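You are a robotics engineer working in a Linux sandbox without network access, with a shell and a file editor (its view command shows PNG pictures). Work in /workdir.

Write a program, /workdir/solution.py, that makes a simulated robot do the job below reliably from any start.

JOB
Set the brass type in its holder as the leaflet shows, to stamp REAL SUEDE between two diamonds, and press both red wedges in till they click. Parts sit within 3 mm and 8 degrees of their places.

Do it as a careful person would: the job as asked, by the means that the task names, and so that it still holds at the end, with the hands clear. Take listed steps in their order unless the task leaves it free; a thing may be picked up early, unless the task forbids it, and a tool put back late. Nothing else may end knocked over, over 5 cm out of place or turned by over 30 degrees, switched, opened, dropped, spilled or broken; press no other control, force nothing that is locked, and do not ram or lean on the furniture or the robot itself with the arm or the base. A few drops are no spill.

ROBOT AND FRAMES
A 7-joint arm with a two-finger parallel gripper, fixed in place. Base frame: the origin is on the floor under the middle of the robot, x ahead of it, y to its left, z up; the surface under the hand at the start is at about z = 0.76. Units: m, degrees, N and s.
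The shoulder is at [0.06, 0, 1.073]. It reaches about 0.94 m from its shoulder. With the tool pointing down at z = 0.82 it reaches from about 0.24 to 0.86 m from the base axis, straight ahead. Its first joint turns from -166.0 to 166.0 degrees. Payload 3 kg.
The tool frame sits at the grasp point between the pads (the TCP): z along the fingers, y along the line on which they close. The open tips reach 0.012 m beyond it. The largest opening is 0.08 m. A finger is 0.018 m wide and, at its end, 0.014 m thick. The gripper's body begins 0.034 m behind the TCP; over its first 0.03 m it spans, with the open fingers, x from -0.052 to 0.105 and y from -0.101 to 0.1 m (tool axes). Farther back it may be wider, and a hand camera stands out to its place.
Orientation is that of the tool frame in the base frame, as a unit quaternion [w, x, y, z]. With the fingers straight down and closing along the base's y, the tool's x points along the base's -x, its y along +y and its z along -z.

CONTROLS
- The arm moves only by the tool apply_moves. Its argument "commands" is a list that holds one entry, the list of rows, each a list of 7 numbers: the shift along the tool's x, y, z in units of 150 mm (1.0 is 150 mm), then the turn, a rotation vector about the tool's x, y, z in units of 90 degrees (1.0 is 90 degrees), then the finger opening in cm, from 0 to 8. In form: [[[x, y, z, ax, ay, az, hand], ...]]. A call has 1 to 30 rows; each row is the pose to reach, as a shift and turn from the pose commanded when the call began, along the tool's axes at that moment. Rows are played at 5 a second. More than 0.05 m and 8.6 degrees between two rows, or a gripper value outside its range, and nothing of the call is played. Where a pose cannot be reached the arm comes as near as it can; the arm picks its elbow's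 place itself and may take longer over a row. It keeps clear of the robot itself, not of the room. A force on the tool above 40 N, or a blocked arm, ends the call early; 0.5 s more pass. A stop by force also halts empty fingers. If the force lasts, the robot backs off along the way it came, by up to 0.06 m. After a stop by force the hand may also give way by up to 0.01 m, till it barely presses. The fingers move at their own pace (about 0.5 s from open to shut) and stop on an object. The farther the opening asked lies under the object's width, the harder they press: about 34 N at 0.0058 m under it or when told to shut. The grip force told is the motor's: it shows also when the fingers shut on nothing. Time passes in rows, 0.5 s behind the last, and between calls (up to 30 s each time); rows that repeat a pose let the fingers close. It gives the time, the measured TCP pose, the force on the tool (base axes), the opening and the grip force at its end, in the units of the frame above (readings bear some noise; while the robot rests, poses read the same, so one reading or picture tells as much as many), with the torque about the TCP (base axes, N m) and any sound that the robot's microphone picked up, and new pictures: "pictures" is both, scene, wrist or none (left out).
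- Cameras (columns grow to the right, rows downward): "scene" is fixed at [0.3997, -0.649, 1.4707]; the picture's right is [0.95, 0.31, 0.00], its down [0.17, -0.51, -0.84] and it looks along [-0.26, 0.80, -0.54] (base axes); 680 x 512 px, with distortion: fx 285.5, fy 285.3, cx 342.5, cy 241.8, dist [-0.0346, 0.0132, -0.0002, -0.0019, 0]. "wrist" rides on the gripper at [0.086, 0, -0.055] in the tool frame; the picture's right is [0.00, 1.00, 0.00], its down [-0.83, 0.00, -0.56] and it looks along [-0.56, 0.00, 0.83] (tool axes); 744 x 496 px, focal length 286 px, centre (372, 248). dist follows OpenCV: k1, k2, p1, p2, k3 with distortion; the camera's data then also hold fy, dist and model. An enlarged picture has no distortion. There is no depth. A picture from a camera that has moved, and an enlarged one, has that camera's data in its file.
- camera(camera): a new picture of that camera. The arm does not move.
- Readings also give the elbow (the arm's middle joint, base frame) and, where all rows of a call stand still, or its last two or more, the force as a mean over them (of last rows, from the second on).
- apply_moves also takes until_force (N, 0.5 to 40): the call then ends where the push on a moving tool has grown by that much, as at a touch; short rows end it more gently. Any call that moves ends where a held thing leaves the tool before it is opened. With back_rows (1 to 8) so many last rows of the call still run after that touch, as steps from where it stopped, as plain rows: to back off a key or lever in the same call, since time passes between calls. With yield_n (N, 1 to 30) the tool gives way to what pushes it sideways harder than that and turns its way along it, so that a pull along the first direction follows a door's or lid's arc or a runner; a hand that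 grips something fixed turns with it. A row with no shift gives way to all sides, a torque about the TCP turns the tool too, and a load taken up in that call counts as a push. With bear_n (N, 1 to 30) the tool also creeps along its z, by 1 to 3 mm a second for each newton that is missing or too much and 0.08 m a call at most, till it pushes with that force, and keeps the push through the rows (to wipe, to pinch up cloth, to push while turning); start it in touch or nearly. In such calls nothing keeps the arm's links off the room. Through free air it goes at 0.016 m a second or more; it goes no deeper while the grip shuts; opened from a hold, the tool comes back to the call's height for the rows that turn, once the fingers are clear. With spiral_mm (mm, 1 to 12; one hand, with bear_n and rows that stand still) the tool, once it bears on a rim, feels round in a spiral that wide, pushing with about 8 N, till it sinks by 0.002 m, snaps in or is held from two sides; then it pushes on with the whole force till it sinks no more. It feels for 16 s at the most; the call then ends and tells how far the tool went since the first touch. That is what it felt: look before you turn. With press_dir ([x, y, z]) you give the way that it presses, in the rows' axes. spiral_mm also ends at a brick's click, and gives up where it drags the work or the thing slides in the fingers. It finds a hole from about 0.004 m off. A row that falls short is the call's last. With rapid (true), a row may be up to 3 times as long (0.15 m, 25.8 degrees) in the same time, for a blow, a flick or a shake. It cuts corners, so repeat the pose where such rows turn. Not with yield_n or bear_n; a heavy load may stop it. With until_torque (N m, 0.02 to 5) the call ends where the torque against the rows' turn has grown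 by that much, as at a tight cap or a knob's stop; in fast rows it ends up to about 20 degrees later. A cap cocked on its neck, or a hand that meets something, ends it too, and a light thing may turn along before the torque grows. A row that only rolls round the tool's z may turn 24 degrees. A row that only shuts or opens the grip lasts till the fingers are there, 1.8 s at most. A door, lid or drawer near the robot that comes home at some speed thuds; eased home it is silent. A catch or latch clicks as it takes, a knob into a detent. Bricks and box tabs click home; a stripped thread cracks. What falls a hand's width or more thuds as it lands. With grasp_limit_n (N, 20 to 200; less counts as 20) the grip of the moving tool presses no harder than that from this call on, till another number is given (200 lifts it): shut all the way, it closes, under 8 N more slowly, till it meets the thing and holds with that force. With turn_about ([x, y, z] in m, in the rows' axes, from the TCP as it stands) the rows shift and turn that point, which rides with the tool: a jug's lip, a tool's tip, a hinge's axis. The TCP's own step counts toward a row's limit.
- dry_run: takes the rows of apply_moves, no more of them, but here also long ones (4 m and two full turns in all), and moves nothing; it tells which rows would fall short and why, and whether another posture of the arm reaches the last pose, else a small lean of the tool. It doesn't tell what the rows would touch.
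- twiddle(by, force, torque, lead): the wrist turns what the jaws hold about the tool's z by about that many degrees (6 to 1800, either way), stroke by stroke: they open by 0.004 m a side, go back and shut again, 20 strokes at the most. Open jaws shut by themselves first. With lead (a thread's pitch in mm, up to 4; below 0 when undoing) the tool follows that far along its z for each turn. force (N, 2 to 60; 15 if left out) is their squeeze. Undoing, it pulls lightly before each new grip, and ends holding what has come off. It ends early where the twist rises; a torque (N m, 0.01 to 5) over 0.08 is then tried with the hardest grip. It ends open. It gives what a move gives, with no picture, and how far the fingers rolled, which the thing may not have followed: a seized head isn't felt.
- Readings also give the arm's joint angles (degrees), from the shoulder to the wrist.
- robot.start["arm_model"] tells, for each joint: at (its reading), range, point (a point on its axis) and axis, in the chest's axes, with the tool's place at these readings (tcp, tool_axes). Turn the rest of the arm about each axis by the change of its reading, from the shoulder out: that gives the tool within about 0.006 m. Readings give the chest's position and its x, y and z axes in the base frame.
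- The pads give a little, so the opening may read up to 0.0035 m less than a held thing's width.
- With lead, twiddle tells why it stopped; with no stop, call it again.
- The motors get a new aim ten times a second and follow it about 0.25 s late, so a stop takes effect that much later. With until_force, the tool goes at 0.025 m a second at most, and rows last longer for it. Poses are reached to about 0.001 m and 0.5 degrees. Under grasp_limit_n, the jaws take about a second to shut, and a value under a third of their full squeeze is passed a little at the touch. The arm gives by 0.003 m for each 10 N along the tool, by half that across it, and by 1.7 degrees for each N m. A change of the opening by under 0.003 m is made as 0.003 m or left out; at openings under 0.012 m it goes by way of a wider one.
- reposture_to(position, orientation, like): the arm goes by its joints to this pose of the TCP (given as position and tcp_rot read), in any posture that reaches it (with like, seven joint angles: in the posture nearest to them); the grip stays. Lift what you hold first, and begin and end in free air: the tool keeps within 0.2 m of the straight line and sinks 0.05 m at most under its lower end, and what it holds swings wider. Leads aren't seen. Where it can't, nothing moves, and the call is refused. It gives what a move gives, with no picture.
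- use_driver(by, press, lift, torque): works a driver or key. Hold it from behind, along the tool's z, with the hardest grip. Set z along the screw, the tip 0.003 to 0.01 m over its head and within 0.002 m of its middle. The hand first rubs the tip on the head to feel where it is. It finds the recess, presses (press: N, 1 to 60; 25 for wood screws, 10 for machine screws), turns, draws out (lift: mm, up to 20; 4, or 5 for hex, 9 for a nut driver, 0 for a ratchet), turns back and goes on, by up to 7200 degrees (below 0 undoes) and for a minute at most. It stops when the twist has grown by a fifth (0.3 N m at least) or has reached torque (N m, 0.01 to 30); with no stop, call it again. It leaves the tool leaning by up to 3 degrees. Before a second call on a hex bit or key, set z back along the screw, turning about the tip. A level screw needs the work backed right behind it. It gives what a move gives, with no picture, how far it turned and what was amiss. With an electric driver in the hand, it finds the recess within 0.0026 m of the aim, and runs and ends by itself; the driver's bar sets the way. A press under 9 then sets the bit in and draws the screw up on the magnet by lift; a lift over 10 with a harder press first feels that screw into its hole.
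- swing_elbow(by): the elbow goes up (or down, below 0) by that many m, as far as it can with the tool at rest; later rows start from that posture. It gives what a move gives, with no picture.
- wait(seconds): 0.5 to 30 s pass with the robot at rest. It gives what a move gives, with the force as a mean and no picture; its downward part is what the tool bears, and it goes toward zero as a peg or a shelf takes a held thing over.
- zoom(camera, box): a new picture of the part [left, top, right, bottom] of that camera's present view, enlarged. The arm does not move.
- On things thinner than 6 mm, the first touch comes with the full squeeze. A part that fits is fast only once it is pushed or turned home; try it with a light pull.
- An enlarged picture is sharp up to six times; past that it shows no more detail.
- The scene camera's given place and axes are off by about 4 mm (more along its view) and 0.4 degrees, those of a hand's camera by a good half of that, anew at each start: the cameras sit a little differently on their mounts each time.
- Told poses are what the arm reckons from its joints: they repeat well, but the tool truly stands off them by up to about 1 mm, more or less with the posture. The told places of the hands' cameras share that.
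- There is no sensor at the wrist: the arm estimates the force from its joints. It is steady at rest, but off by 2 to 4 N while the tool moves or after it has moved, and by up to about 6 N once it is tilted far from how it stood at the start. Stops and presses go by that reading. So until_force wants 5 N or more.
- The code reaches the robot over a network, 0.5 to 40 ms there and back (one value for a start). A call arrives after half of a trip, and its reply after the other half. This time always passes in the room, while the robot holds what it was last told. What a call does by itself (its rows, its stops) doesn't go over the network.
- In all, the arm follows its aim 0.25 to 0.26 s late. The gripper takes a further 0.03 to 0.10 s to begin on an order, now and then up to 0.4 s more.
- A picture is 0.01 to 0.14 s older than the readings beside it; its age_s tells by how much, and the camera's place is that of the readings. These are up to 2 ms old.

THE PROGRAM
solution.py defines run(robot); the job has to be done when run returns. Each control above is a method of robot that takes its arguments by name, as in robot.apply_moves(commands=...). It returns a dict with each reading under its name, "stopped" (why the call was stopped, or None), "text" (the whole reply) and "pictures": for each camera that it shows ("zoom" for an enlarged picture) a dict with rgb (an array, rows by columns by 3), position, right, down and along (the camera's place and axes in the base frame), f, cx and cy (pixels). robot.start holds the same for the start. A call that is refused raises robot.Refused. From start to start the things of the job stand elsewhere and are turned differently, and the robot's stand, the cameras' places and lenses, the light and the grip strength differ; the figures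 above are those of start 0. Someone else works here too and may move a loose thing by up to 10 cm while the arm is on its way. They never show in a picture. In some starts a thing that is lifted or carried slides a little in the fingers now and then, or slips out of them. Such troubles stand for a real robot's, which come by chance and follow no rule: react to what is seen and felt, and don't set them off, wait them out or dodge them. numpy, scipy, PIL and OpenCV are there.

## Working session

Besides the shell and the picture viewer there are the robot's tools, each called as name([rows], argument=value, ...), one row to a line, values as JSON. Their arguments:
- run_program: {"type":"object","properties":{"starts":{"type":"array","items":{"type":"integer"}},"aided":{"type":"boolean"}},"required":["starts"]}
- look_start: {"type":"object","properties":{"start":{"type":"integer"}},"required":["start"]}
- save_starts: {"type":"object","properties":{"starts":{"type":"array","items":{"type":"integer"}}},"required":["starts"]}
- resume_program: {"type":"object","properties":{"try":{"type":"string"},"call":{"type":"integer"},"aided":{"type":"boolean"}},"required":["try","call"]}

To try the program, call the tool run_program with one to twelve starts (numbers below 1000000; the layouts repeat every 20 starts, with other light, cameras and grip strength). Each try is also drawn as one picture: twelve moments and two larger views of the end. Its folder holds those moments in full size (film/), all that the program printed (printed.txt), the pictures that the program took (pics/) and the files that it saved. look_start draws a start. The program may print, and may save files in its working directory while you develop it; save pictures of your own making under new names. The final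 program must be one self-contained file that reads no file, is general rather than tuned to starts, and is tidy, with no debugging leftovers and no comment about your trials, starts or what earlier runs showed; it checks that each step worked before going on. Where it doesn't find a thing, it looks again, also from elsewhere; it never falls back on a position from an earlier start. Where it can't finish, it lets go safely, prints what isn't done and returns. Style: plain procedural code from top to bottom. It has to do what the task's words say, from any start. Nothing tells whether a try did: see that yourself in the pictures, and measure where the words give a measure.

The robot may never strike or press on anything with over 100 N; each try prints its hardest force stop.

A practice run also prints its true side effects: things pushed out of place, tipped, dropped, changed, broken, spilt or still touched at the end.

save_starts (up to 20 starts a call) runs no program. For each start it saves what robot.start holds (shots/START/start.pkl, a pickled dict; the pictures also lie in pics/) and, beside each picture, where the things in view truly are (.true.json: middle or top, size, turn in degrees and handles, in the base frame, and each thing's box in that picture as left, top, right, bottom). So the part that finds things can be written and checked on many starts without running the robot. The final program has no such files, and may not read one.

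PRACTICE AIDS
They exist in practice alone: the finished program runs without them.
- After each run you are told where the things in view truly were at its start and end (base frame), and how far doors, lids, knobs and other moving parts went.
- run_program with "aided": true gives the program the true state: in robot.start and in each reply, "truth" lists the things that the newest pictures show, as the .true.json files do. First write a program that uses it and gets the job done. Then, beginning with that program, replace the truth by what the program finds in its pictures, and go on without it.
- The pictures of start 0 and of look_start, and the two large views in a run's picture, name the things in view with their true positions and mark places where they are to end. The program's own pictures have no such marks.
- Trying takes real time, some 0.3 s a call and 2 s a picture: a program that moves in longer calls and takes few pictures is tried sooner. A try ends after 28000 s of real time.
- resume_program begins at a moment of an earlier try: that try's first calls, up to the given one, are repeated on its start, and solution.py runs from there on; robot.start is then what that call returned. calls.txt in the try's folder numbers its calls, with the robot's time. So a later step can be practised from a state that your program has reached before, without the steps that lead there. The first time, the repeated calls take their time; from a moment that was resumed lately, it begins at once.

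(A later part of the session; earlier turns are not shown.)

```bash
cd /workdir && cat src/d_site.py src/e_pieces.py
```

```text
# ---------------------------------------------------------------- finding the holder and the room around it

BENCH_LEVEL = 760.0
LOOKOUT_HEIGHT, SURVEY_HEIGHT, REACH = 430.0, 330.0, 860.0
WOOD = 190, 175, 135
CELL, ROOM_LOW, ROOM_HIGH = 4.0, np.array([-600, -360, -12.0]), np.array([600, 360, 300.0])


def tints(image):
    """Yellowness and brightness, in a form that a camera's exposure and colour cast only shift."""
    green, blue = np.log(image[..., 1] + 10), np.log(image[..., 2] + 10)
    return np.dstack([green - blue, 0.6 * green]).astype(np.float32)


def best_match(view, xs, ys, patches, bodies, height):
    """The pose at which a wide picture looks most like a thing, and how much so.

    The thing is given as coloured patches (xs, ys, colour) at a height over the board, and as bodies.
    """
    xs, ys = np.arange(*xs, 3.0), np.arange(*ys, 3.0)
    pattern = np.zeros((len(ys), len(xs), 3), np.float32)
    for (left, right), (near, far), colour in patches:
        pattern[np.ix_((ys > near) & (ys < far), (xs > left) & (xs < right))] = colour
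    pattern = tints(cv2.GaussianBlur(pattern, (0, 0), 1))
    image, span = tints(view["image"]), np.arange(-540, 541, 3.0)
    middle = on_level(view, view["centre"] * [1, 0.7], BENCH_LEVEL + BOARD_THICK)
    guesses = []
    for yaw in range(0, 360, 4):
        frame = turn(Z, yaw), middle
        grid = plane_grid(frame, span, span, height)
        pixels = project(view, grid)
        scores = cv2.matchTemplate(sample(image, pixels), pattern, cv2.TM_CCOEFF_NORMED)
        usable = ndimage.binary_erosion(in_picture(view, pixels), iterations=12)
        usable &= np.hypot(grid[..., 0], grid[..., 1]) < REACH
        scores *= usable[(ys < 0).sum():, (xs < 0).sum():][:scores.shape[0], :scores.shape[1]]
        row, column = np.unravel_index(scores.argmax(), scores.shape)
        guesses.append((scores.max(), (frame[0], to_world(frame, [span[column] - xs[0], span[row] - ys[0], 0]))))
    fitted = []
    for score, pose in sorted(guesses, key=lambda guess: -guess[0])[:25]:
        pose, share, _ = fit([view], bodies, pose, (5, 5, 0, 0, 0, 3),
                             lattice((6, 3), (6, 3), 0, 0, 0, (2, 4)), axes=pose[0], spacing=3)
        fitted.append((pose, score + share))
    return max(fitted, key=lambda guess: guess[1])


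def about(half):
    return [(-h, h) for h in half]


def holder_corners(pose):
    return to_world(pose, np.vstack([body["corners"] for body in HOLDER]))


def yaw_near(yaw, position):
    """The same direction as yaw, counted so that the wrist is as far as can be from its stops."""
    middle = heading(position - SHOULDER) + WRIST_MIDDLE
    return middle + wrap(yaw - middle)


def find_holder(job):
    """Looks down from high up, from one side after another, till a close look confirms the holder."""
    patches = [(*about((999, 999)), WOOD), (*about(HOLDER_HALF), (175, 190, 210)),
               (*about(CHANNEL_HALF), (120, 130, 145)), ((-8, 8), (-113, -45), (100, 75, 65))]
    top = BENCH_LEVEL + LOOKOUT_HEIGHT
    go(job, np.r_[job["aim"][1][:2], top])
    first = heading(job["aim"][1])
    for swing, radius in ((0, 360), (-30, 400), (30, 400), (0, 500), (70, 400), (35, 400), (-20, 400), (-70, 400)):
        bearing = np.clip(first + swing, -150, 150)
        go(job, turn(Z, bearing) @ [radius, 0, top], bearing, 0)
        pose, score = best_match(look(job), (-126, 127), (-126, 46), patches, HOLDER + [HANDLE], HOLDER_TOP - 4)
        if score < 0.8:
            continue
        above = to_world(pose, [0, -20, SURVEY_HEIGHT])
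        go(job, above, yaw_near(heading(pose[0][:, 1]), above))
        view = look(job, holder_corners(pose), 25)
        pose, share, _ = fit([view], HOLDER, pose, (8, 8, 5, 0, 0, 2),
                             lattice((14, 10), (14, 10), 0, 0, 0, (1.5, 2)), axes=pose[0])
        if share > 0.45:
            job["holder"] = pose
            return
    raise GiveUp("the holder was not found")


def calibrate(job):
    """Measures how the camera sits on its mount, from its own pads and three views of the holder."""
    holder, pads, sights = job["holder"], [], []
    ahead = yaw_near(heading(holder[0][:, 1]), holder[1])
    go(job, to_world(holder, [0, -20, 120]), ahead)
    for opening in (24, 80):
        set_fingers(job, opening, 5)
        outline = pad_outline(job["width"])
        view = look(job, to_world(job["tool"], outline["corners"]), 10)
        tool = tool_in(view)
        matches = fit([view], [outline], tool, (4, 4, 4, 0, 0, 0), lattice((9, 13), (9, 13), (9, 13), 0, 0, 0),
                      axes=tool[0], spacing=4)[2]
        pads += [(tool, 3, match) for match in matches]
    for swing, forward in ((-75, -20), (0, 20), (85, -20)):
        go(job, to_world(holder, [0, 0, 120]) + forward * turn(Z, ahead + swing)[:, 0], ahead + swing)
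        view = look(job, holder_corners(holder), 12)
        sights += fit([view], HOLDER, holder, (6, 6, 6, 0.5, 0.5, 1), lattice((12, 12), (12, 12), (10, 8), 0, 0, 0),
                      screens_in(job, view))[2]

    def misses(errors):
        moved, out = nudged(holder, np.r_[errors[6:9], 0, 0, errors[9]]), []
        for pose, weight, (view, points, pixels, normals, trust) in pads + [(moved, 1, s) for s in sights]:
            mounted = dict(view, pose=nudged(view["told"], errors[:6], view["told"][0]))
            across = ((project(mounted, to_world(pose, points)) - pixels) * normals).sum(1)
            out.append(weight * across * np.sqrt(trust) / pixels_per_mm(view, pose[1]))
        return np.concatenate(out)

    result = least_squares(misses, np.zeros(10), loss="soft_l1", f_scale=0.3)
    job["mount"] = result.x[:6]
    job["holder"] = nudged(holder, np.r_[result.x[6:9], 0, 0, result.x[9]])
    return float(np.sqrt(np.mean(result.fun ** 2)))


def find_board(job):
    """Finds the board under the holder, and its colour in this light."""
    holder = job["holder"]
    go(job, to_world(holder, [0, -60, SURVEY_HEIGHT]), yaw_near(heading(holder[0][:, 1]), holder[1]))
    view = look(job)
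    patches = [(*about((999, 999)), (120, 140, 175)), (*about(BOARD_HALF), WOOD)]
    axes, origin = best_match(view, (-330, 331), (-126, 127), patches, [BOARD], 0)[0]
    axes = axes if axes[:, 0] @ holder[0][:, 0] > 0 else turn(Z, 180) @ axes
    board, share, _ = fit([view], [BOARD], (axes, np.r_[origin[:2], holder[1][2]]), (3, 3, 0, 0, 0, 1),
                          lattice((3, 3), (3, 3), 0, 0, 0, 0), [placed(body, holder) for body in HOLDER], axes)
    if share < 0.25:
        raise GiveUp("the board was not found")
    job["board"] = board
    grid = plane_grid(board, np.arange(-280, 280, 5.0), np.arange(-90, 20, 5.0))
    job["wood"] = np.median(sample(view["image"], project(view, grid)), axis=(0, 1))


def stereo_heights(board, view, partner, ground):
    """How high over the board the surface is that the view shows in front of each of the ground points."""
    eye, other = to_local(board, [view["pose"][1], partner["pose"][1]])
    frame = compose(board, (turn(Z, heading(other - eye)), eye * [1, 1, 0]))
    grain, span = 1.5, np.arange(-540, 541, 1.5)
    grid = plane_grid(frame, span, span)
    pair = [sample(v["image"], project(v, grid)).astype(np.uint8) for v in (view, partner)]
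    matcher = cv2.StereoSGBM_create(-16, 96, 5, P1=600, P2=3600, disp12MaxDiff=1, uniquenessRatio=8,
                                    speckleWindowSize=100, speckleRange=1)
    shift = matcher.compute(*pair) / 16
    heights = np.where(shift > -15, eye[2] * shift / (shift + np.linalg.norm(other - eye) / grain), np.nan)
    at = (to_local(frame, ground) - span[0]) / grain
    return ndimage.map_coordinates(heights, [at[..., 1], at[..., 0]], order=0, cval=np.nan)


def surface_points(board, view, partners):
    """Points, in the board's frame, on whose height two pairs of pictures with crossed baselines agree."""
    wide, high = view["image"].shape[1::-1]
    pixels = np.stack(np.meshgrid(np.arange(8, wide - 8, 1.5), np.arange(4, 0.78 * high, 1.5)), -1)
    ground = on_level(view, pixels, board[1][2])
    first, second = (stereo_heights(board, view, partner, ground) for partner in partners)
    sure = np.abs(first - second) < 10
    eye, ground = to_local(board, view["pose"][1]), to_local(board, ground[sure])
    return ground + (first + second)[sure, None] / 2 / eye[2] * (eye - ground)


def leaflet_body(points):
    """The tent of the leaflet, completed from the points on its front panel."""
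    panel = points[(points[:, 2] > 110) & (points[:, 2] < 215)]
    for limit in (40, 15, 6, 4):
        if len(panel) < 300:
            return []
        rows = np.c_[panel[:, :2], np.ones(len(panel))]
        plane = np.linalg.lstsq(rows, panel[:, 2], rcond=None)[0]
        slope = np.linalg.norm(plane[:2])
        panel = panel[np.abs(rows @ plane - panel[:, 2]) < limit * np.hypot(1, slope)]
    if slope < 1:
        return []
    axes = turn(Z, heading(plane) - 90)
    ends = np.percentile(panel @ axes[:, 0], [0.5, 99.5])
    near = ends[np.abs(ends).argmin()]
    front, ridge = (np.array([-BOARD_THICK, LEAFLET_HIGH - BOARD_THICK]) - plane[2]) / slope
    section = (front, -BOARD_THICK), (ridge, LEAFLET_HIGH - BOARD_THICK), (front + LEAFLET_DEEP, -BOARD_THICK)
    return [solid([axes @ (x, y, z) for x in (near, near + np.sign(near) * LEAFLET_WIDE) for y, z in section])]


def map_obstacles(job, points):
    """Tabulates, in the board's frame, the distance to all that stands up around the board."""
    shape = ((ROOM_HIGH - ROOM_LOW) / CELL).astype(int)
    cells = np.rint((points - ROOM_LOW) / CELL).astype(int)
    beside = (np.abs(points[:, :2]) > np.add(BOARD_HALF, 8)).any(1)
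    keep = ((cells >= 0) & (cells < shape)).all(1) & (points[:, 2] > 26) & beside
    tops = np.full(shape[:2], -1)
    np.maximum.at(tops, tuple(cells[keep, :2].T), cells[keep, 2])
    tops = ndimage.median_filter(ndimage.grey_closing(tops, 5), 3)
    filled = np.arange(shape[2]) <= tops[..., None]
    leaflet = leaflet_body(points[keep])
    centres = np.moveaxis(np.indices(shape, np.float32), 0, -1) * CELL + ROOM_LOW.astype(np.float32)
    for body in leaflet:
        filled |= np.array([clearance(body, sheet) < CELL / 2 for sheet in centres])
    filled[0, 0, 0] = True
    job["distances"] = ndimage.distance_transform_edt(~filled, CELL).astype(np.float32)
    job["leaflet"] = [placed(body, job["board"]) for body in leaflet]


def scan_room(job):
    """Takes stereo pictures along the board, from above everything, and maps the obstacles."""
    board, points = job["board"], []
    for x in (0, -250, 250):
        views = []
        for dx, dy in ((0, -50), (0, 0), (50, 0)):
            place = to_world(board, [x + dx, dy - 10, SURVEY_HEIGHT])
            go(job, place, yaw_near(heading(board[0][:, 1]), place))
            views.append(look(job))
        points.append(surface_points(board, views[1], views[::2]))
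    map_obstacles(job, np.vstack(points))


# ---------------------------------------------------------------- seeing the pieces

STANDING, RESTS = np.eye(3), (turn(X, 180), turn(X, 90), turn(Y, 90))
PLAUSIBLE = 0.62


def furniture(job):
    return [placed(body, job["holder"]) for body in HOLDER + [HANDLE]]


def body_of(piece):
    return placed(BOXES[piece["name"]], piece["pose"])


def pieces_but(job, left_out=None):
    """The loose pieces and those that are set, each with its name and pose."""
    in_row = [{"name": name, "pose": compose(job["holder"], pose)} for name, pose in zip(ROW, job["set"])]
    return in_row + [piece for piece in job["loose"] if piece is not left_out]


def colour_cues(job, view):
    """Two maps from -1 to 1: how brassy and how red each pixel is, next to the board's wood."""
    red, green, blue = np.moveaxis(np.log((view["image"] + 8) / (job["wood"] + 8)), -1, 0)
    brassy = np.clip((np.minimum(green - blue, red - blue) - 0.2) / 0.12, -1, 1)
    ruddy = np.clip((np.minimum(red - green, 0.85 - (green - blue)) - 0.4) / 0.15, -1, 1)
    return np.minimum(brassy, -ruddy).astype(np.float32), ruddy.astype(np.float32)


def covered(view, bodies, margin=0.0):
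    """The pixels that the bodies take up, with a margin in mm."""
    mask = np.zeros(view["image"].shape[:2], np.uint8)
    for body in bodies:
        if (to_local(view["pose"], body["corners"])[:, 2] > 5).all():
            hull = cv2.convexHull(np.rint(project(view, body["corners"])).astype(np.int32))
            cv2.fillConvexPoly(mask, hull, 1)
            cv2.polylines(mask, [hull], True, 1, 1 + int(2 * margin * pixels_per_mm(view, body["corners"][0])))
    return mask > 0


def levels_under(job, point):
    """The heights, over the board, of the surfaces that a piece at this point may rest on."""
    on_board = np.abs(to_local(job["board"], point)[:2]) - BOARD_HALF
    x, y = np.abs(to_local(job["holder"], point)[:2])
    levels = [-BOARD_THICK] if on_board.max() > 2 else []
    if on_board.max() < 3 and max(x - HOLDER_HALF[0], y - HOLDER_HALF[1]) > 2:
        levels.append(0.0)
    if max(x - HOLDER_HALF[0], y - HOLDER_HALF[1]) < 3:
        levels.append(HOLDER_TOP)
    if x < CHANNEL_HALF[0] and y < 5:
        levels.append(FLOOR)
    if x < CHANNEL_HALF[0] and y < 11 and job["set"]:
        levels.append(FLOOR + SIZES["type"][2] / 2 + FACE)
    return levels


def face_pattern(name, grain):
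    """A type's face inside its rim: the letter 1, the dark ground 0, at grain mm per pixel."""
    half = np.array([int(5.5 / grain), int(7.5 / grain)])
    fine = np.zeros((2 * half[::-1] + 1) * 8, np.uint8)
    cv2.fillPoly(fine, [np.rint((loop / grain + half + 0.5) * 8 - 0.5).astype(np.int32) for loop in OUTLINES[name]], 1)
    coarse = cv2.resize(fine.astype(np.float32), None, fx=1 / 8, fy=1 / 8, interpolation=cv2.INTER_AREA)
    return cv2.GaussianBlur(coarse, (0, 0), 0.7)


PATTERNS = {grain: {name: face_pattern(name, grain) for name in GLYPHS} for grain in (0.5, 0.2)}


def read_face(view, pose, reach, turns, grain):
    """The letter that fits best within reach of the pose's face, after one of the turns: (match, name, pose)."""
    best = -1.0, "type", pose
    xs, ys = (np.arange(-int((half + reach) / grain), int((half + reach) / grain) + 1) * grain for half in (5.5, 7.5))
    for angle in turns:
        frame = pose[0] @ turn(Z, angle), pose[1]
        face = np.ascontiguousarray(sample(view["image"], project(view, plane_grid(frame, xs, ys, FACE)))[..., 1])
        for name, pattern in PATTERNS[grain].items():
            _, match, _, (column, row) = cv2.minMaxLoc(cv2.matchTemplate(face, pattern, cv2.TM_CCOEFF_NORMED))
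            if match > best[0]:
                shift = xs[column + pattern.shape[1] // 2], ys[row + pattern.shape[0] // 2], 0
                best = match, name, (frame[0], to_world(frame, shift))
    return best


def standing_letter(job, view, point, screens):
    """The upright type near a point at the height of its middle: (match, name, pose)."""
    match, name, pose = read_face(view, (np.eye(3), point), 13, np.arange(0, 360, 7.5), 0.5)
    if match < 0.6:
        return match, name, pose
    pose = fit([view], SHAPES[name], pose, (1, 1, 0, 0, 0, 4), lattice((0.6, 2), (0.6, 2), 0, 0, 0, (4.5, 3)),
               screens, spacing=3)[0]
    return read_face(view, pose, 0.6, (0, 180), 0.2)


def plain_piece(view, cue, name, axes, point, screens, floor):
    """Fits a piece, resting with these axes but for its yaw, to colour and edges: (score, pose)."""
    scale = min(1.0, 2.0 / pixels_per_mm(view, point))
    half = int(30 * scale * pixels_per_mm(view, point))
    offsets = np.arange(-half, half + 1) / scale
    middle = project(view, point)
    patch = sample(cue, middle + np.stack(np.meshgrid(offsets, offsets), -1))
    found = []
    for yaw in np.arange(0, 180, 7.5):
        corners = to_world((turn(Z, yaw) @ axes, point), SHAPES[name][0]["corners"])
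        corners[:, 2] = np.maximum(corners[:, 2], floor)
        size = int(0.62 * half)
        shape = np.zeros((2 * size + 1, 2 * size + 1), np.float32)
        outline = np.rint(((project(view, corners) - middle) * scale + size) * 16).astype(np.int32)
        cv2.fillConvexPoly(shape, cv2.convexHull(outline), 1, shift=4)
        _, total, _, at = cv2.minMaxLoc(cv2.matchTemplate(patch, shape, cv2.TM_CCORR))
        overlap = (total + shape.sum()) / (shape.sum() + max(shape.sum(), np.maximum(patch, 0).sum()))
        found.append((total, yaw, middle + (np.array(at) + size - half) / scale, overlap))
    found.sort(key=lambda entry: -entry[0])
    best = -1.0, None
    for _, yaw, pixel, overlap in found[:4]:
        for flip in (0, 180) if abs(axes[2, 2]) < 0.5 else (0,):
            pose = turn(Z, yaw + flip) @ axes, on_level(view, pixel, point[2])
            pose, share, _ = fit([view], SHAPES[name], pose, (1.5, 1.5, 0, 0, 0, 5),
                                 lattice((2, 4), (2, 4), 0, 0, 0, (6, 3)), screens, spacing=4)
            if share + 0.5 * overlap > best[0]:
                best = share + 0.5 * overlap, pose
    return best


def identify(job, view, pixel, others):
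    """The piece that shows at a pixel, as its name, pose and how well that fits; or None."""
    base = job["holder"][1][2]
    hand, solids = screens_in(job, view), [body_of(piece) for piece in others]
    screens = furniture(job) + solids + hand
    levels = {level for z in (0, 35) for dx, dy in ((0, 0), (6, 6), (6, -6), (-6, 6), (-6, -6))
              for level in levels_under(job, on_level(view, pixel, base + z) + [dx, dy, 0])}
    found = []

    def offer(score, name, pose, level):
        apart = all(np.linalg.norm(pose[1] - other["pose"][1]) > 9 for other in others)
        if apart and level in levels_under(job, pose[1]):
            found.append({"name": name, "pose": pose, "level": level, "score": score})

    for level in levels:
        match, name, pose = standing_letter(job, view, on_level(view, pixel, base + level + 11), screens)
        if match > 0.8:
            pose, share, _ = fit([view], SHAPES[name], pose, (0.5, 0.5, 0, 0, 0, 1), None, screens, spacing=3)
            offer(match + share, name, pose, level)
    if not found:
        brassy, ruddy = colour_cues(job, view)
        is_red = sample(ruddy, pixel[None])[0] > sample(brassy, pixel[None])[0]
        cue = np.where(covered(view, solids + hand + furniture(job)[-1:]), np.float32(0), ruddy if is_red else brassy)
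        for level in levels:
            for name in ("wedge",) if is_red else ("spacer", "type"):
                for axes in (STANDING, *RESTS)[name == "type":4 - is_red]:
                    point = on_level(view, pixel, base + level + np.abs(axes[2]) @ SIZES[name] / 2)
                    score, pose = plain_piece(view, cue, name, axes, point, screens,
                                              base + (HOLDER_TOP if level == FLOOR else level))
                    offer(score, name, pose, level)
    return max(found, key=lambda piece: piece["score"], default=None)


def unexplained(job, view, pieces, margin=2.5):
    """The middles of brassy or red patches that none of the pieces accounts for, largest first."""
    known = [body_of(piece) for piece in pieces] + furniture(job)[-1:] + screens_in(job, view)
    mask = (np.maximum(*colour_cues(job, view)) > 0.7) & ~covered(view, known, margin)
    labels, count = ndimage.label(ndimage.binary_opening(mask))
    depth, spots = ndimage.distance_transform_edt(mask), []
    for label, area in enumerate(np.bincount(labels.ravel())[1:], 1):
        pixel = np.array(np.unravel_index(np.where(labels == label, depth, 0).argmax(), mask.shape)[::-1], float)
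        point = on_level(view, pixel, job["holder"][1][2] + 8)
        area /= pixels_per_mm(view, point) ** 2
        if 11 < area < 1500 and not hidden(job["leaflet"], view["pose"][1], point[None])[0]:
            spots.append((area, point))
    return [point for _, point in sorted(spots, key=lambda spot: -spot[0])]


def note_new_pieces(job, view, wanted, held=()):
    """Takes a closer look at whatever the view shows in the wanted region that is not yet known."""
    count, tried = len(job["loose"]), []
    close = view
    for _ in range(30):
        known = pieces_but(job) + list(held)
        spots = [spot for spot in unexplained(job, view, known)
                 if wanted(spot) and all(np.linalg.norm(spot - other) > 7 for other in tried)]
        if not spots:
            break
        sharpest = 6 * job["lens"]["f"] / to_local(view["pose"], spots[0])[2]
        scale = pixels_per_mm(close, spots[0])
        if scale < min(0.9 * sharpest, 4) or not in_picture(close, project(close, spots[0]), 22 * scale):
            close = look(job, spots[:1], 28)
        piece = identify(job, close, project(close, spots[0]), known)
        if piece and piece["score"] > PLAUSIBLE:
            job["loose"].append(piece)
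        else:
            tried.append(spots[0])
    return len(job["loose"]) > count
```

```bash
cd /workdir && cat src/f_plan.py src/z_debug.py
```

```text
# ---------------------------------------------------------------- room for the hand, routes and grips

GRIP_HEIGHT, CARRY_HEIGHT = 23.8, 68.0
TIP_FROM, TIP_TO = 47.0, -34.0


def boxes_around(job, pieces):
    """The corners and face planes of the furniture (the first four) and of the pieces."""
    boxes = ([placed(body, job["holder"]) for body in (HOLDER_BLOCK, HANDLE)]
             + [placed(body, job["board"]) for body in (BOARD, BENCH)] + [body_of(piece) for piece in pieces])
    return np.array([body["corners"] for body in boxes]), np.array([body["planes"] for body in boxes])


def gaps_to(body, pose, boxes):
    """The least distance from a body at a pose to each of the boxes."""
    corners, planes = boxes
    from_body = (to_local(pose, corners) @ body["planes"][:, :3].T + body["planes"][:, 3]).min(1).max(1)
    from_boxes = (planes[..., :3] @ to_world(pose, body["corners"]).T + planes[..., 3:]).min(2).max(1)
    return np.maximum(from_body, from_boxes)


def wrist_balls(tool):
    """The middles of balls of 55 mm radius that make up the wrist and the forearm's end."""
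    up = -tool[0][:, 2]
    knuckle = tool[1] + 210 * up
    span, out = np.linalg.norm(knuckle - SHOULDER), unit(knuckle - SHOULDER)
    along = np.clip((UPPER_ARM ** 2 - FOREARM ** 2 + span ** 2) / (2 * span), -UPPER_ARM, UPPER_ARM)
    elbow = SHOULDER + along * out + np.sqrt(UPPER_ARM ** 2 - along ** 2) * unit(Z - out[2] * out)
    side = unit(np.cross(up, elbow - knuckle))
    wrist = knuckle + 88 * np.cross(side, up)
    arm = unit(elbow - wrist)
    return np.array([knuckle + 25 * up, knuckle - 25 * up, knuckle - 65 * up, (knuckle + wrist) / 2 + 22 * side,
                     wrist + 30 * side, wrist - 25 * side, wrist - 75 * side,
                     wrist + 70 * arm - 50 * side, wrist + 140 * arm - 40 * side])


def distance_to_obstacles(job, points):
    cells = (to_local(job["board"], points) - ROOM_LOW) / CELL
    inside = np.clip(cells, 0, np.array(job["distances"].shape) - 1)
    near = ndimage.map_coordinates(job["distances"], inside.T, order=1)
    return np.hypot(near, CELL * np.linalg.norm(cells - inside, axis=1))


def room(job, stop, opening, boxes):
    """How much room the hand has in a stance: 1 is just enough, 3 is plenty."""
    tool = pose_of(stop)
    needs = np.where(np.arange(len(boxes[0])) < 4, 0.5, 1.5)
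    fingers, balls = finger_bodies(round(opening)), wrist_balls(tool)
    points = to_world(tool, np.vstack([HAND_POINTS] + [body["corners"] for body in fingers]))
    return min(3.0, distance_to_obstacles(job, points).min() / 8, (distance_to_obstacles(job, balls).min() - 55) / 6,
               (balls[:, 2].min() - 55 - job["board"][1][2]) / 40,
               min((gaps_to(body, tool, boxes) / needs).min() for body in fingers),
               min(gaps_to(body, tool, boxes).min() for body in HAND) / 2.5)


def suits_wrist(stop):
    """Whether the wrist is within its play and the hand does not lean far toward the shoulder."""
    outward = unit((stop[0] - SHOULDER) * [1, 1, 0])
    return (abs(stop[1] - heading(outward) - WRIST_MIDDLE) < WRIST_PLAY
            and tool_axes(stop[1], stop[2])[:, 2] @ outward < 0.3)


def stance_of(pose):
    axes, position = pose
    return (position, yaw_near(heading(axes[:, 1]) - 90, position),
            float(np.degrees(np.arctan2(axes[2, 0], -axes[2, 2]))))


def at_height(stop, z):
    return np.r_[stop[0][:2], z], stop[1], stop[2]


def hover_over(job, stop):
    return at_height(stop, max(job["holder"][1][2] + CARRY_HEIGHT, stop[0][2] + 30))


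def route(job, stop):
    """Stances that lead to stop, over the pieces and clear of what stands around."""
    start, boxes = hover_over(job, at_height(stance(job), job["aim"][1][2] - 30)), boxes_around(job, pieces_but(job))
    opening = max(job["opening"], job["width"])
    enough = 0.95 * min(2, room(job, start, opening, boxes), room(job, stop, opening, boxes))
    best = -np.inf, None
    for lift in (0, 30, 80, 260):
        top = max(start[0][2], stop[0][2], job["holder"][1][2] + CARRY_HEIGHT + lift)
        first, last = at_height(start, top), at_height(stop, top)
        hub = np.r_[to_world(job["board"], [0, -30, 0])[:2], top]
        for pivot in (None, first[0], last[0], hub):
            turning = [] if pivot is None else [(pivot, *first[1:]), (pivot, *last[1:])]
            stops = [start, first, *turning, last, stop]
            least = min(room(job, step, opening, boxes) for a, b in zip(stops, stops[1:]) for step in between(a, b, 20))
            if least >= enough:
                return [b for a, b in zip([stance(job)] + stops, stops) if np.abs(np.r_[a] - np.r_[b]).max() > 0.3]
            best = max(best, (least, stops), key=lambda entry: entry[0])
    if best[0] < 0.5:
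        raise GiveUp("there is no clear way for the hand")
    return best[1]


def within_reach(job, stops):
    path = []
    for start, stop in zip([stance(job)] + stops, stops):
        path += between(start, stop, 60)[::-5][::-1]
    return "row" not in job["robot"].dry_run(commands=[rows_to(job, path[-30:])])["text"].partition("fall short")[2]


def lowest_point(body, axes):
    return (body["corners"] @ axes[2]).min()


def grips(job, piece, index):
    """The ways to take a piece, cheapest first.

    Each is meant to "set" it in the row's place of that index, to "tip" it by a quarter turn
    toward standing, or to "move" it, as it is, to where there is more room.
    """
    name, (axes, middle) = piece["name"], piece["pose"]
    size, upright = SIZES[name], axes[2, 2] > 0.9
    foot = middle[2] - np.abs(axes[2]) @ size / 2
    ways = []
    if upright and name == ROW[index]:
        row_boxes = boxes_around(job, [other for other in job["loose"] if other is not piece])
        for twist in ALIKE.get(name, (0,)):
            pose = axes @ turn(Z, twist), middle
            for yaw in (0, 180):
                tool = tool_axes(yaw), np.array([size[0] / 2 - PAD_HALF - 0.9, 0, GRIP_HEIGHT - size[2] / 2])
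                final = stance_of(compose(job["holder"], (tool[0], SLOTS[index] + tool[1])))
                if suits_wrist(final) and room(job, final, size[1] + 6, row_boxes) >= 1:
                    ways.append((0.0, "set", stance_of(compose(pose, tool)), size[1], pose))
    for k in np.flatnonzero(np.abs(axes[2]) < 0.5):
        for forward in (np.cross(axes[:, k], Z), np.cross(Z, axes[:, k])):
            yaw = yaw_near(heading(forward), middle)
            length = np.abs(forward @ axes) @ size
            if forward @ axes[:, 2] > 0.9 or axes[2, 2] < -0.9:
                place = np.r_[(middle + forward * (18 - length / 2))[:2], foot + 17.0]
                ways.append((3.0, "tip", (place, yaw, TIP_FROM), size[k], piece["pose"]))
            for pitch in (0, 15, -15, 28, -28, 40):
                slant = tool_axes(yaw, pitch)
                height = max(2 * middle[2] - foot - 10.5, foot + 2.2) - lowest_point(finger_bodies(0)[0], slant)
                place = np.r_[(middle - 4 * slant[:, 2])[:2], height]
                ways.append((6.0 + abs(pitch) / 30 + 2 * (k == 2), "move", (place, yaw, pitch), size[k], piece["pose"]))
    boxes, found = boxes_around(job, pieces_but(job, piece)), []
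    for cost, purpose, stop, width, pose in ways:
        for slack in (10, 5) if suits_wrist(stop) else ():
            space = min(room(job, step, width + slack, boxes) for step in (stop, hover_over(job, stop)))
            if space >= (0.5 if purpose == "move" else 1):
                found.append({"cost": cost + 3 / space + 0.7 * (slack < 10) + abs(stop[1] - job["yaw"]) / 300,
                              "purpose": purpose, "stop": stop, "width": width, "opening": width + slack,
                              "piece": piece, "pose": pose})
    return sorted(found, key=lambda grip: grip["cost"])


def parkings(job, held, pitch, index):
    """Stances that put the held piece down on the board where it is easy to take again, best first."""
    others, board = pieces_but(job), job["board"]
    boxes = boxes_around(job, others)
    spots = plane_grid(board, np.arange(-270, 271, 15.0), np.arange(-80, 81, 15.0)).reshape(-1, 3)
    free = np.array([np.delete(gaps_to(BOXES["type"], (board[0], spot + 11 * Z), boxes), [2, 3]).min() for spot in spots])
    order = np.argsort(np.linalg.norm(spots - board[1], axis=1) / 30 - np.minimum(free, 38))
    for limit in (5.0, 7.5, np.inf):
        for spot in spots[order[:36]]:
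            found = []
            for yaw in heading(board[0][:, 0]) + np.arange(0, 360, 45):
                slant = tool_axes(yaw, pitch)
                axes = slant @ held["grip"][0]
                middle = spot - Z * lowest_point(SHAPES[held["name"]][0], axes)
                stop = stance_of((slant, middle - slant @ held["grip"][1]))
                space = room(job, stop, job["width"] + 9, boxes) if suits_wrist(stop) else 0
                if space >= 1:
                    down = np.abs(axes[2]).argmax()
                    level = Rotation.align_vectors([Z], [axes[:, down] * np.sign(axes[2, down])])[0].as_matrix()
                    piece = {"name": held["name"], "pose": (level @ axes, spot + Z * SIZES[held["name"]][down] / 2)}
                    then = [grip["cost"] for grip in grips(job, piece, index)] + [20]
                    cost = then[0] - 3 * (piece["pose"][0][2, 2] < 0.9) + 3 / space + abs(stop[1] - job["yaw"]) / 300
                    found += [(cost, stop, piece)] if cost < limit else []
            yield from (entry[1:] for entry in sorted(found, key=lambda entry: entry[0]))


import pickle, time as _time, traceback
np.set_printoptions(precision=2, suppress=True, linewidth=220)
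_LOG = open('log.txt', 'w', buffering=1); _J = {}; _depth = [0]; _views = []
def _log(*a):
    j = _J.get('job'); t = j['reading']['time'] if j and 'reading' in j else 0
    print('%6.1f %s' % (t, '  ' * _depth[0]), *a, file=_LOG)
def _loc(p):
    j = _J['job']; return to_local(j['holder'], p).round(1) if 'holder' in j else p
def _pc(p):
    if not p: return p
    a = _J['job']['holder'][0].T @ p['pose'][0]
    return '%s%s %s %.2f' % (p['name'], _loc(p['pose'][1]), 'y%.0f' % heading(a[:, 0]) if a[2, 2] > .9 else 'up%s' % a[:, 2].round(1), p.get('score', 0))
def _st(s): return '%s y%.0f p%.0f' % (_loc(s[0]), s[1], s[2])
def _wrap(name, after=None, before=None, nest=False):
    f = globals()[name]
    def g(*a, **k):
        if a and isinstance(a[0], dict) and 'robot' in a[0]: _J['job'] = a[0]
        if before: _log(name, before(*a, **k))
        _depth[0] += nest; t = _time.process_time()
        try: r = f(*a, **k)
        finally: _depth[0] -= nest
        if after:
            m = after(r, *a, **k); t = _time.process_time() - t
            if m is not None: _log(name, '->', m, '(%.0fs)' % t if t > 3 and not nest else '')
        return r
    globals()[name] = g
_fit = fit; _last = {}
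def fit(*a, **k):
    r = _fit(*a, **k); _last['share'] = r[1]; _last['pose'] = r[0]; return r
def _keep(r, job, *a, **k):
    _views.append(dict(r, image=None, time=job['reading']['time'], state={k: (list(v) if isinstance(v, list) else dict(v) if k == 'held' and v else v) for k, v in job.items() if k in ('holder', 'board', 'loose', 'set', 'held', 'width', 'wood', 'leaflet', 'mount')}))
_wrap('look', _keep)
_wrap('note_reading', lambda r, j, rd, *a: ('%s | %s | F%s w%.1f %s' % (rd['stopped'], rd.get('heard'), rd['contact_force'], j['width'], _loc(j['tool'][1]))) if rd['stopped'] or rd.get('heard') else None)
_wrap('calibrate', lambda r, j: '%.2f %s %s %.2f' % (r, j['mount'], j['holder'][1], heading(j['holder'][0][:, 0])))
_wrap('scan_room', lambda r, j: [_loc(b['corners'][:3]).tolist() for b in j['leaflet']])
_wrap('survey', lambda r, j, **k: 'v%d n=%d ' % (len(_views), len(j['loose'])) + '; '.join(map(_pc, j['loose'])))
_wrap('set_piece', None, lambda j, i: '==== %d %s' % (i, ROW[i]), True)
_wrap('inspect', lambda r, j, p: 'v%d %s' % (len(_views) - 2, _pc(r)))
_wrap('pick', lambda r, j, g: '%s %s %s cost %.1f open %.0f w%.1f' % (r, g['purpose'], _st(g['stop']), g['cost'], g['opening'], j['width']))
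_wrap('within_reach', lambda r, j, s: None if r else 'no ' + _st(s[-1]))
_wrap('route', lambda r, j, s: None if len(r) < 3 else ' > '.join(map(_st, r)))
_wrap('check_grip', lambda r, j: 'v%d %s %.2f %s pitch %.1f' % (len(_views) - 1, r is not None, _last['share'], j['held']['grip'][1], (np.degrees(np.arctan2(j['held']['grip'][0][0, 2], -j['held']['grip'][0][2, 2])))))
_H0 = []
def _rh(r, j, v):
    _H0.append(j['holder']); return '%s %.2f %s %.2f' % (r, _last['share'], to_local(_H0[0], j['holder'][1]), heading(j['holder'][0][:, 0]))
_wrap('refit_holder', _rh)
_wrap('let_go', None, lambda j, o: '%s F%s' % (_st(stance_of(j['tool'])), j['reading']['contact_force']))
_wrap('park', lambda r, j, *a: '%s %s' % (r, _pc(j['loose'][-1])))
_wrap('insert', lambda r, *a: r if not r else None)
_wrap('sits_in_place', lambda r, j, i, *a: 'v%d %s %.2f %s' % (len(_views) - 1, r is not None, _last['share'], to_local(j['holder'], _last['pose'][1]) - SLOTS[i]))
_wrap('press_wedge', lambda r, *a: r)
_wrap('note_new_pieces', lambda r, j, v, w, *a: _pc(j['loose'][-1]) if r and j['aim'][1][2] < 1000 else None)
_run = run
def run(robot):
    try: _run(robot)
    finally:
        j = _J['job']; _log('end', len(j['set']))
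        pickle.dump((_views, j.get('distances', np.zeros(1)).astype(np.float16)), open('views.pkl', 'wb'))
```

```bash
cd /workdir && cat src/g_job.py; cat dev.py util.py mont.py
```

```text
# ---------------------------------------------------------------- handling the pieces

SQUEEZE, TOUCH, HARDEST_PRESS = 20, 9, 38
WEDGE_PROUD = 2.0


def reach(job, stop, **options):
    """Goes to a stance, and once more if the tool came to rest off it."""
    for _ in range(3):
        if not follow(job, [stop], **options):
            return False
        if np.linalg.norm(job["aim"][1] - stop[0]) < 0.1:
            break
    return True


def travel(job, stop):
    stops = route(job, stop)
    arrived = not stops or follow(job, stops, pace=20 if job["held"] else 35)
    return arrived and (np.linalg.norm(job["aim"][1] - stop[0]) < 0.4 or reach(job, stop))


def rise(job):
    follow(job, [at_height(stance(job), max(job["aim"][1][2], job["holder"][1][2] + CARRY_HEIGHT))], pace=10)


def survey(job, thorough=False):
    """Makes the list of loose pieces anew, from high over the bench; if thorough, from more sides."""
    job["loose"] = []
    board = job["board"]
    stations = [(-250, -150, 0), (0, -150, 0), (250, -150, 0)]
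    if to_local(board, job["aim"][1])[0] > 0:
        stations.reverse()
    if thorough:
        stations += [(330, -40, 0), (110, -20, 0), (-110, -20, 0), (-330, -40, 0), (-120, 60, -90), (120, 60, 90)]
    for x, y, swing in stations:
        yaw = heading(board[0][:, 1]) + swing
        place = to_world(board, [x, y, SURVEY_HEIGHT]) + CAMERA[1][0] * turn(Z, yaw)[:, 0]
        if not travel(job, (place, yaw_near(yaw, place), 0.0)):
            continue
        half = 260 if thorough else 150
        region = to_world(board, [(x + dx, y, 0) for dx in (-half, half) for y in (-150, 170)])

        def wanted(spot):
            local = to_local(board, spot)
            return abs(local[0] - x) < half and abs(local[1]) < BOARD_HALF[1] + half - 60

        note_new_pieces(job, look(job, region), wanted)


def inspect(job, piece):
    """Looks at a piece and its surroundings from near by. Returns it as it is now, or None if it is gone."""
    view = look(job, piece["pose"][1][None], 23)
    fresh = identify(job, view, project(view, piece["pose"][1]), pieces_but(job, piece))
    job["loose"] = [other for other in job["loose"] if other is not piece]
    if not fresh or fresh["score"] < PLAUSIBLE:
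        return None
    job["loose"].append(fresh)
    if np.linalg.norm(fresh["pose"][1] - piece["pose"][1]) > 8:
        return dict(fresh)
    note_new_pieces(job, look(job), lambda spot: np.linalg.norm(spot - fresh["pose"][1]) < 50)
    return fresh


def best_grip(job, index):
    """The cheapest grip on a piece that is, or else may be, the one for this place in the row."""
    for name in [ROW[index]] + ["type"] * (ROW[index] in GLYPHS):
        found = [grip for piece in job["loose"] if piece["name"] == name for grip in grips(job, piece, index)]
        for grip in sorted(found, key=lambda grip: grip["cost"] + 0.5 * (grip["piece"] is not job["inspected"])):
            if within_reach(job, [hover_over(job, grip["stop"]), grip["stop"]]):
                return grip
    return None


def approach(job, index):
    """Brings the open hand over a piece, with a grip that rests on a look taken from there."""
    job["inspected"], searches = None, 0
    for _ in range(14):
        grip = best_grip(job, index)
        if grip is None:
            searches += 1
            if searches > 2:
                break
            survey(job, thorough=searches > 1)
            continue
        above = hover_over(job, grip["stop"])
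        job["opening"] = grip["opening"]
        if grip["piece"] is job["inspected"] and np.abs(np.r_[above] - np.r_[stance(job)]).max() < 10:
            return grip
        job["inspected"] = None
        if travel(job, above):
            job["inspected"] = inspect(job, grip["piece"])
            if job["inspected"] is None:
                survey(job)
    raise GiveUp("no %s was found that the hand can take" % ROW[index])


def still_held(job):
    return job["width"] > 8 and "left" not in (job["reading"]["stopped"] or "")


def pick(job, grip):
    """Takes the piece and lifts it. Tells whether it is in the hand."""
    stop, piece = grip["stop"], grip["piece"]
    reach(job, hover_over(job, stop))
    if not (reach(job, at_height(stop, stop[0][2] + 14), pace=10, until_force=TOUCH)
            and reach(job, stop, pace=4, until_force=TOUCH)):
        rise(job)
        return False
    in_hand = compose(inverse(job["tool"]), grip["pose"])
    in_hand[1][1] = 0
    set_fingers(job, 0, 8, loaded=True, grasp_limit_n=SQUEEZE)
    if abs(job["width"] + 0.6 - grip["width"]) > 2.5 and (grip["purpose"] == "set" or job["width"] < 8):
        set_fingers(job, grip["opening"], 4)
        rise(job)
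        return False
    job["loose"] = [other for other in job["loose"] if other is not piece]
    job["held"] = {"name": piece["name"], "grip": in_hand, "from": stop}
    rise(job)
    return still_held(job)


def held_piece(job, tool=None):
    return {"name": job["held"]["name"], "pose": compose(tool or job["tool"], job["held"]["grip"])}


def check_grip(job):
    """Measures how the piece sits between the fingers. Returns the picture, or None if that fails."""
    held = job["held"]
    view = look(job, held_piece(job)["pose"][1][None], 23)
    tool, screens = tool_in(view), screens_in(job, view)
    best = 0.0, None
    for twist in (0, 12, -12, 24, -24, 36, -36):
        start = compose(tool, compose((turn(Y, twist), 7 * (Z - turn(Y, twist) @ Z)), held["grip"]))
        pose, share, _ = fit([view], SHAPES[held["name"]], start, (3, 0.4, 3, 1, 6, 1),
                             lattice((6, 15), (0.8, 2), (6, 15), 0, (6, 3), 0), screens, tool[0])
        best = max(best, (share, pose), key=lambda entry: entry[0])
        if share > 0.62:
            break
    if best[0] < 0.4:
        return None
    held["grip"] = compose(inverse(tool), best[1])
    return view


def let_go(job, opening):
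    """Takes the load off the tool, opens the fingers and lifts the hand."""
    if job["reading"]["stopped"]:
        go(job, job["aim"][1] + 1.5 * Z, pace=1)
    job["held"] = None
    set_fingers(job, opening, 5)
    rise(job)


def lower(job, stop):
    """Brings the held piece down, slowly at the end, and no farther than its first firm touch."""
    return (follow(job, [at_height(stop, stop[0][2] + 6)], pace=5, until_force=TOUCH)
            and follow(job, [stop], pace=1.5, loaded=True, until_force=TOUCH))


def park(job, pitch, index):
    """Puts the held piece down on a free part of the board. Tells whether it got there."""
    checked = False
    for _ in range(5):
        stop, piece = next(((stop, piece) for stop, piece in parkings(job, job["held"], pitch, index)
                            if within_reach(job, [hover_over(job, stop), stop])), (None, None))
        if stop is None:
            raise GiveUp("there is no room on the board to put a piece down")
        if not travel(job, hover_over(job, stop)) or not still_held(job):
            return False
        check_grip(job)
        spot = piece["pose"][1]
        if not note_new_pieces(job, look(job), lambda seen: np.linalg.norm(seen - spot) < 50, [held_piece(job)]):
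            break
    axes, middle = held_piece(job, pose_of(stop))["pose"]
    drop = middle[2] + lowest_point(SHAPES[piece["name"]][0], axes) - job["board"][1][2]
    lower(job, at_height(stop, stop[0][2] - min(drop, 1.0)))
    if not still_held(job):
        return False
    let_go(job, job["width"] + 9)
    job["loose"].append(piece)
    return True


def refit_holder(job, views):
    """Measures the holder anew in pictures from near by. Tells whether it is still about where it was."""
    pieces = pieces_but(job) + ([held_piece(job)] if job["held"] else [])
    screens = screens_in(job, views[0]) + [body_of(piece) for piece in pieces]
    pose, share, _ = fit(views, HOLDER, job["holder"], (1.5, 1.5, 0.15, 0, 0, 0.5),
                         lattice((3, 8), (3, 8), 0, 0, 0, (1, 3)), screens, job["holder"][0])
    if share > 0.35:
        job["holder"] = pose
    return share > 0.35


def insert(job, index):
    """Lowers the held piece into the channel and slides it to its place. Tells whether it is in."""
    name, held = ROW[index], job["held"]
    wedge = name == "wedge"

    def stance_for(shift):
        piece = compose(job["holder"], (np.eye(3), SLOTS[index] + shift))
        return stance_of(compose(piece, inverse(held["grip"])))

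    aside = np.array([0 if wedge else -1.2, 0, 0])
    for attempt in range(3):
        if not travel(job, stance_for(aside + 30 * Z)) or not still_held(job):
            return False
        before = held["grip"]
        view = check_grip(job)
        if not refit_holder(job, [look(job)] + ([view] if view else [])):
            job["holder moved"] = True
            return False
        pad = to_local(held["grip"], [(x, 0, z) for x in (-PAD_HALF, PAD_HALF) for z in (-5, TIP)])
        if view is None or pad[:, 0].max() > SIZES[name][0] / 2 + 0.4 or abs(stance_for(aside)[2]) > 8:
            return False
        if np.linalg.norm(held["grip"][1] - before[1]) < 2 and np.trace(held["grip"][0] @ before[0].T) > 2.995:
            break
    if not (reach(job, stance_for(aside + 26 * Z), pace=4)
            and follow(job, [stance_for(aside + 14 * Z)], pace=4, loaded=True, until_force=TOUCH)
            and follow(job, [stance_for(aside + (WEDGE_PROUD if wedge else 0.3) * Z)], pace=1.5, loaded=True,
                       until_force=TOUCH)):
        rise(job)
        return False
    if not wedge:
        follow(job, [stance_for(0.3 * Z)], pace=0.6, loaded=True)
    let_go(job, SIZES[name][1] + 6)
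    return True


def sits_in_place(job, index, views, proud=0.0):
    """The pose in the holder of the piece at this place of the row, if it sits well there; else None."""
    name, holder = ROW[index], job["holder"]
    neighbours = [piece for k, piece in enumerate(pieces_but(job)) if k != index or index >= len(job["set"])]
    screens = furniture(job) + screens_in(job, views[0]) + [body_of(piece) for piece in neighbours]
    pose, share, _ = fit(views, SHAPES[name], compose(holder, (np.eye(3), SLOTS[index] + proud * Z)),
                         (2, 0.5, 0.1, 0, 0, 1), lattice((3.5, 12), (0.6, 2), 0, 0, 0, 0), screens, holder[0], 4)
    local = compose(inverse(holder), pose)
    if name in GLYPHS:
        match, read, turned = read_face(views[0], pose, 0.6, ALIKE.get(name, (0, 180))[:2 - (name in ALIKE)], 0.2)
        share *= match > 0.7 and read == name and turned[0][:, 0] @ pose[0][:, 0] > 0
    return local if share > 0.4 and abs(local[1][0] - SLOTS[index][0]) < 1.6 else None


def press_wedge(job, index):
    """Pushes the wedge down with the shut fingertips, a little at a time. Tells whether it clicked."""
    top = SLOTS[index] + [3 * np.sign(SLOTS[index][0]), 0, SIZES["wedge"][2] / 2 + WEDGE_PROUD + TIP]
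    stop = to_world(job["holder"], top), job["yaw"], 0.0
    set_fingers(job, 0, 6)
    reach(job, at_height(stop, stop[0][2] + 12), pace=8)
    reach(job, at_height(stop, stop[0][2] + 2), pace=3)
    idle, clicked = job["reading"]["contact_force"][2], False
    for depth in np.arange(2, 26, 2.0):
        moved = follow(job, [at_height(stop, stop[0][2] - depth)], pace=1.5, loaded=True)
        clicked = bool(job["reading"].get("heard"))
        if clicked or not moved or job["reading"]["contact_force"][2] - idle > HARDEST_PRESS - 5:
            break
    follow(job, [at_height(stop, stop[0][2] + 8)], pace=4)
    rise(job)
    return clicked


def set_piece(job, index):
    """Gets the right piece into this place of the row, by way of a free spot on the board if need be."""
    for _ in range(14):
        if job.pop("holder moved", False):
            get_bearings(job)
        grip = approach(job, index)
        if not pick(job, grip):
            done = not job["held"]
        elif grip["purpose"] != "set":
            done = park(job, TIP_TO if grip["purpose"] == "tip" else grip["stop"][2], index)
        elif insert(job, index):
            view = look(job, to_world(job["holder"], SLOTS[index][None] + 8 * Z), 24)
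            pose = sits_in_place(job, index, [view], WEDGE_PROUD * (ROW[index] == "wedge"))
            if pose and (ROW[index] != "wedge" or press_wedge(job, index) or press_wedge(job, index)):
                job["set"].append((pose[0], np.r_[pose[1][:2], SLOTS[index][2]]))
                return
            done = False
        elif job.get("holder moved"):
            done = put_back(job)
        else:
            done = still_held(job) and park(job, 0.0, index)
        if not done:
            if job["held"] and still_held(job):
                put_back(job)
            job["held"], job["opening"] = None, 30
            survey(job)
    raise GiveUp("the %s would not go into its place" % ROW[index])


def put_back(job):
    """Returns the held piece to where it was taken from."""
    stop = job["held"]["from"]
    if travel(job, hover_over(job, stop)):
        lower(job, stop)
    let_go(job, job["width"] + 6)
    return True


def get_bearings(job):
    job["opening"] = 80
    find_holder(job)
    calibrate(job)
    find_board(job)
    scan_room(job)
    survey(job)


def run(robot):
    job = {"robot": robot, "aim": (np.eye(3), np.zeros(3)), "yaw": 0.0, "pitch": 0.0, "opening": 80,
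           "mount": np.zeros(6), "lens": make_view(robot.start["pictures"]["wrist"]),
           "set": [], "loose": [], "held": None}
    note_reading(job, robot.start)
    try:
        get_bearings(job)
        for index in range(len(ROW)):
            set_piece(job, index)
        print("Done: the row is set and both wedges have clicked.")
    except (GiveUp, robot.Refused) as trouble:
        print("Not done: %s. Still to set: %s." % (trouble, ", ".join(ROW[len(job["set"]):])))
    go(job, job["aim"][1] + 100 * Z)
import sys,glob,time
for f in sorted(glob.glob('/workdir/src/[a-y]_*.py')): exec(compile(open(f).read(),f,'exec'))
from util import data,load
from mont import mont
def draw(view,bodies,pose,im=None,screens=(),col=(0,255,0),k=1):
    if im is None: im=cv2.resize(np.clip(view['image'],0,255).astype(np.uint8)[:,:,::-1],None,fx=k,fy=k,interpolation=cv2.INTER_CUBIC)
    im=np.ascontiguousarray(im)
    p,_=edge_samples(view,bodies,pose,screens,4/k)
    for u in project(view,to_world(pose,p)): cv2.circle(im,tuple(np.rint((u+.5)*k-.5).astype(int).tolist()),0,col,-1)
    return im
def truth(D):
    T={}
    for p in D.values():
        for t in p['truth']: T[(t['name'],tuple(t['centre']))]=t
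    return list(T.values())
def true_holder(D):
    h=[t for t in truth(D) if 'holder' in t['name']][0]
    R=turn(Z,h['yaw']); return R,np.r_[np.array(h['centre'][:2])*1000,769]+R@[0,41,0]
S=[20,21,22,23,24,25,26,28,29,31,34,35,36,37]
import pickle
MOUNT=pickle.load(open('/workdir/mounts.pkl','rb'))
np.set_printoptions(precision=2,suppress=True,linewidth=200)
def vload(s,run='*'):
    V,T,H,m=pickle.load(open(sorted(glob.glob(f'/workdir/runs/{run}_start{s}/v.pkl'))[-1],'rb'))
    for v in V.values(): v['image']=cv2.imdecode(v['image'],1).astype(np.float32)
    return V,T,H,m
import json,cv2,numpy as np
def load(f):
    d=json.load(open(f.replace('.png','.json')))
    p={k:(np.array(v) if isinstance(v,list) else v) for k,v in d.items()}
    p['rgb']=cv2.imread(f)[:,:,::-1].copy()
    return p
def ray(p,u,v): return p['along']+p['right']*(u-p['cx'])/p['f']+p['down']*(v-p['cy'])/p['f']
def bp(p,u,v,z):
    r=ray(p,u,v); return p['position']+r*(z-p['position'][2])/r[2]
import pickle,glob
def data(s):
    f=sorted(glob.glob(f'/workdir/runs/*_start{s}/data.pkl'))[-1]
    D=pickle.load(open(f,'rb'))
    for p in D.values(): p['rgb']=cv2.imdecode(p['rgb'],1)
    return D
import cv2,numpy as np,sys
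def mont(files,out,cols=2,rot=True,scale=1):
    I=[cv2.imread(x) if isinstance(x,str) else x for x in files]
    if rot: I=[i[::-1,::-1] for i in I]
    h,w=I[0].shape[:2]; h=int(h*scale); w=int(w*scale)
    I=[cv2.resize(i,(w,h),interpolation=cv2.INTER_AREA) for i in I]
    while len(I)%cols: I.append(np.zeros_like(I[0]))
    cv2.imwrite(out,np.vstack([np.hstack(I[k:k+cols]) for k in range(0,len(I),cols)]))
if __name__=='__main__':
    mont(sys.argv[4:],sys.argv[1],int(sys.argv[2]),True,float(sys.argv[3]))
```

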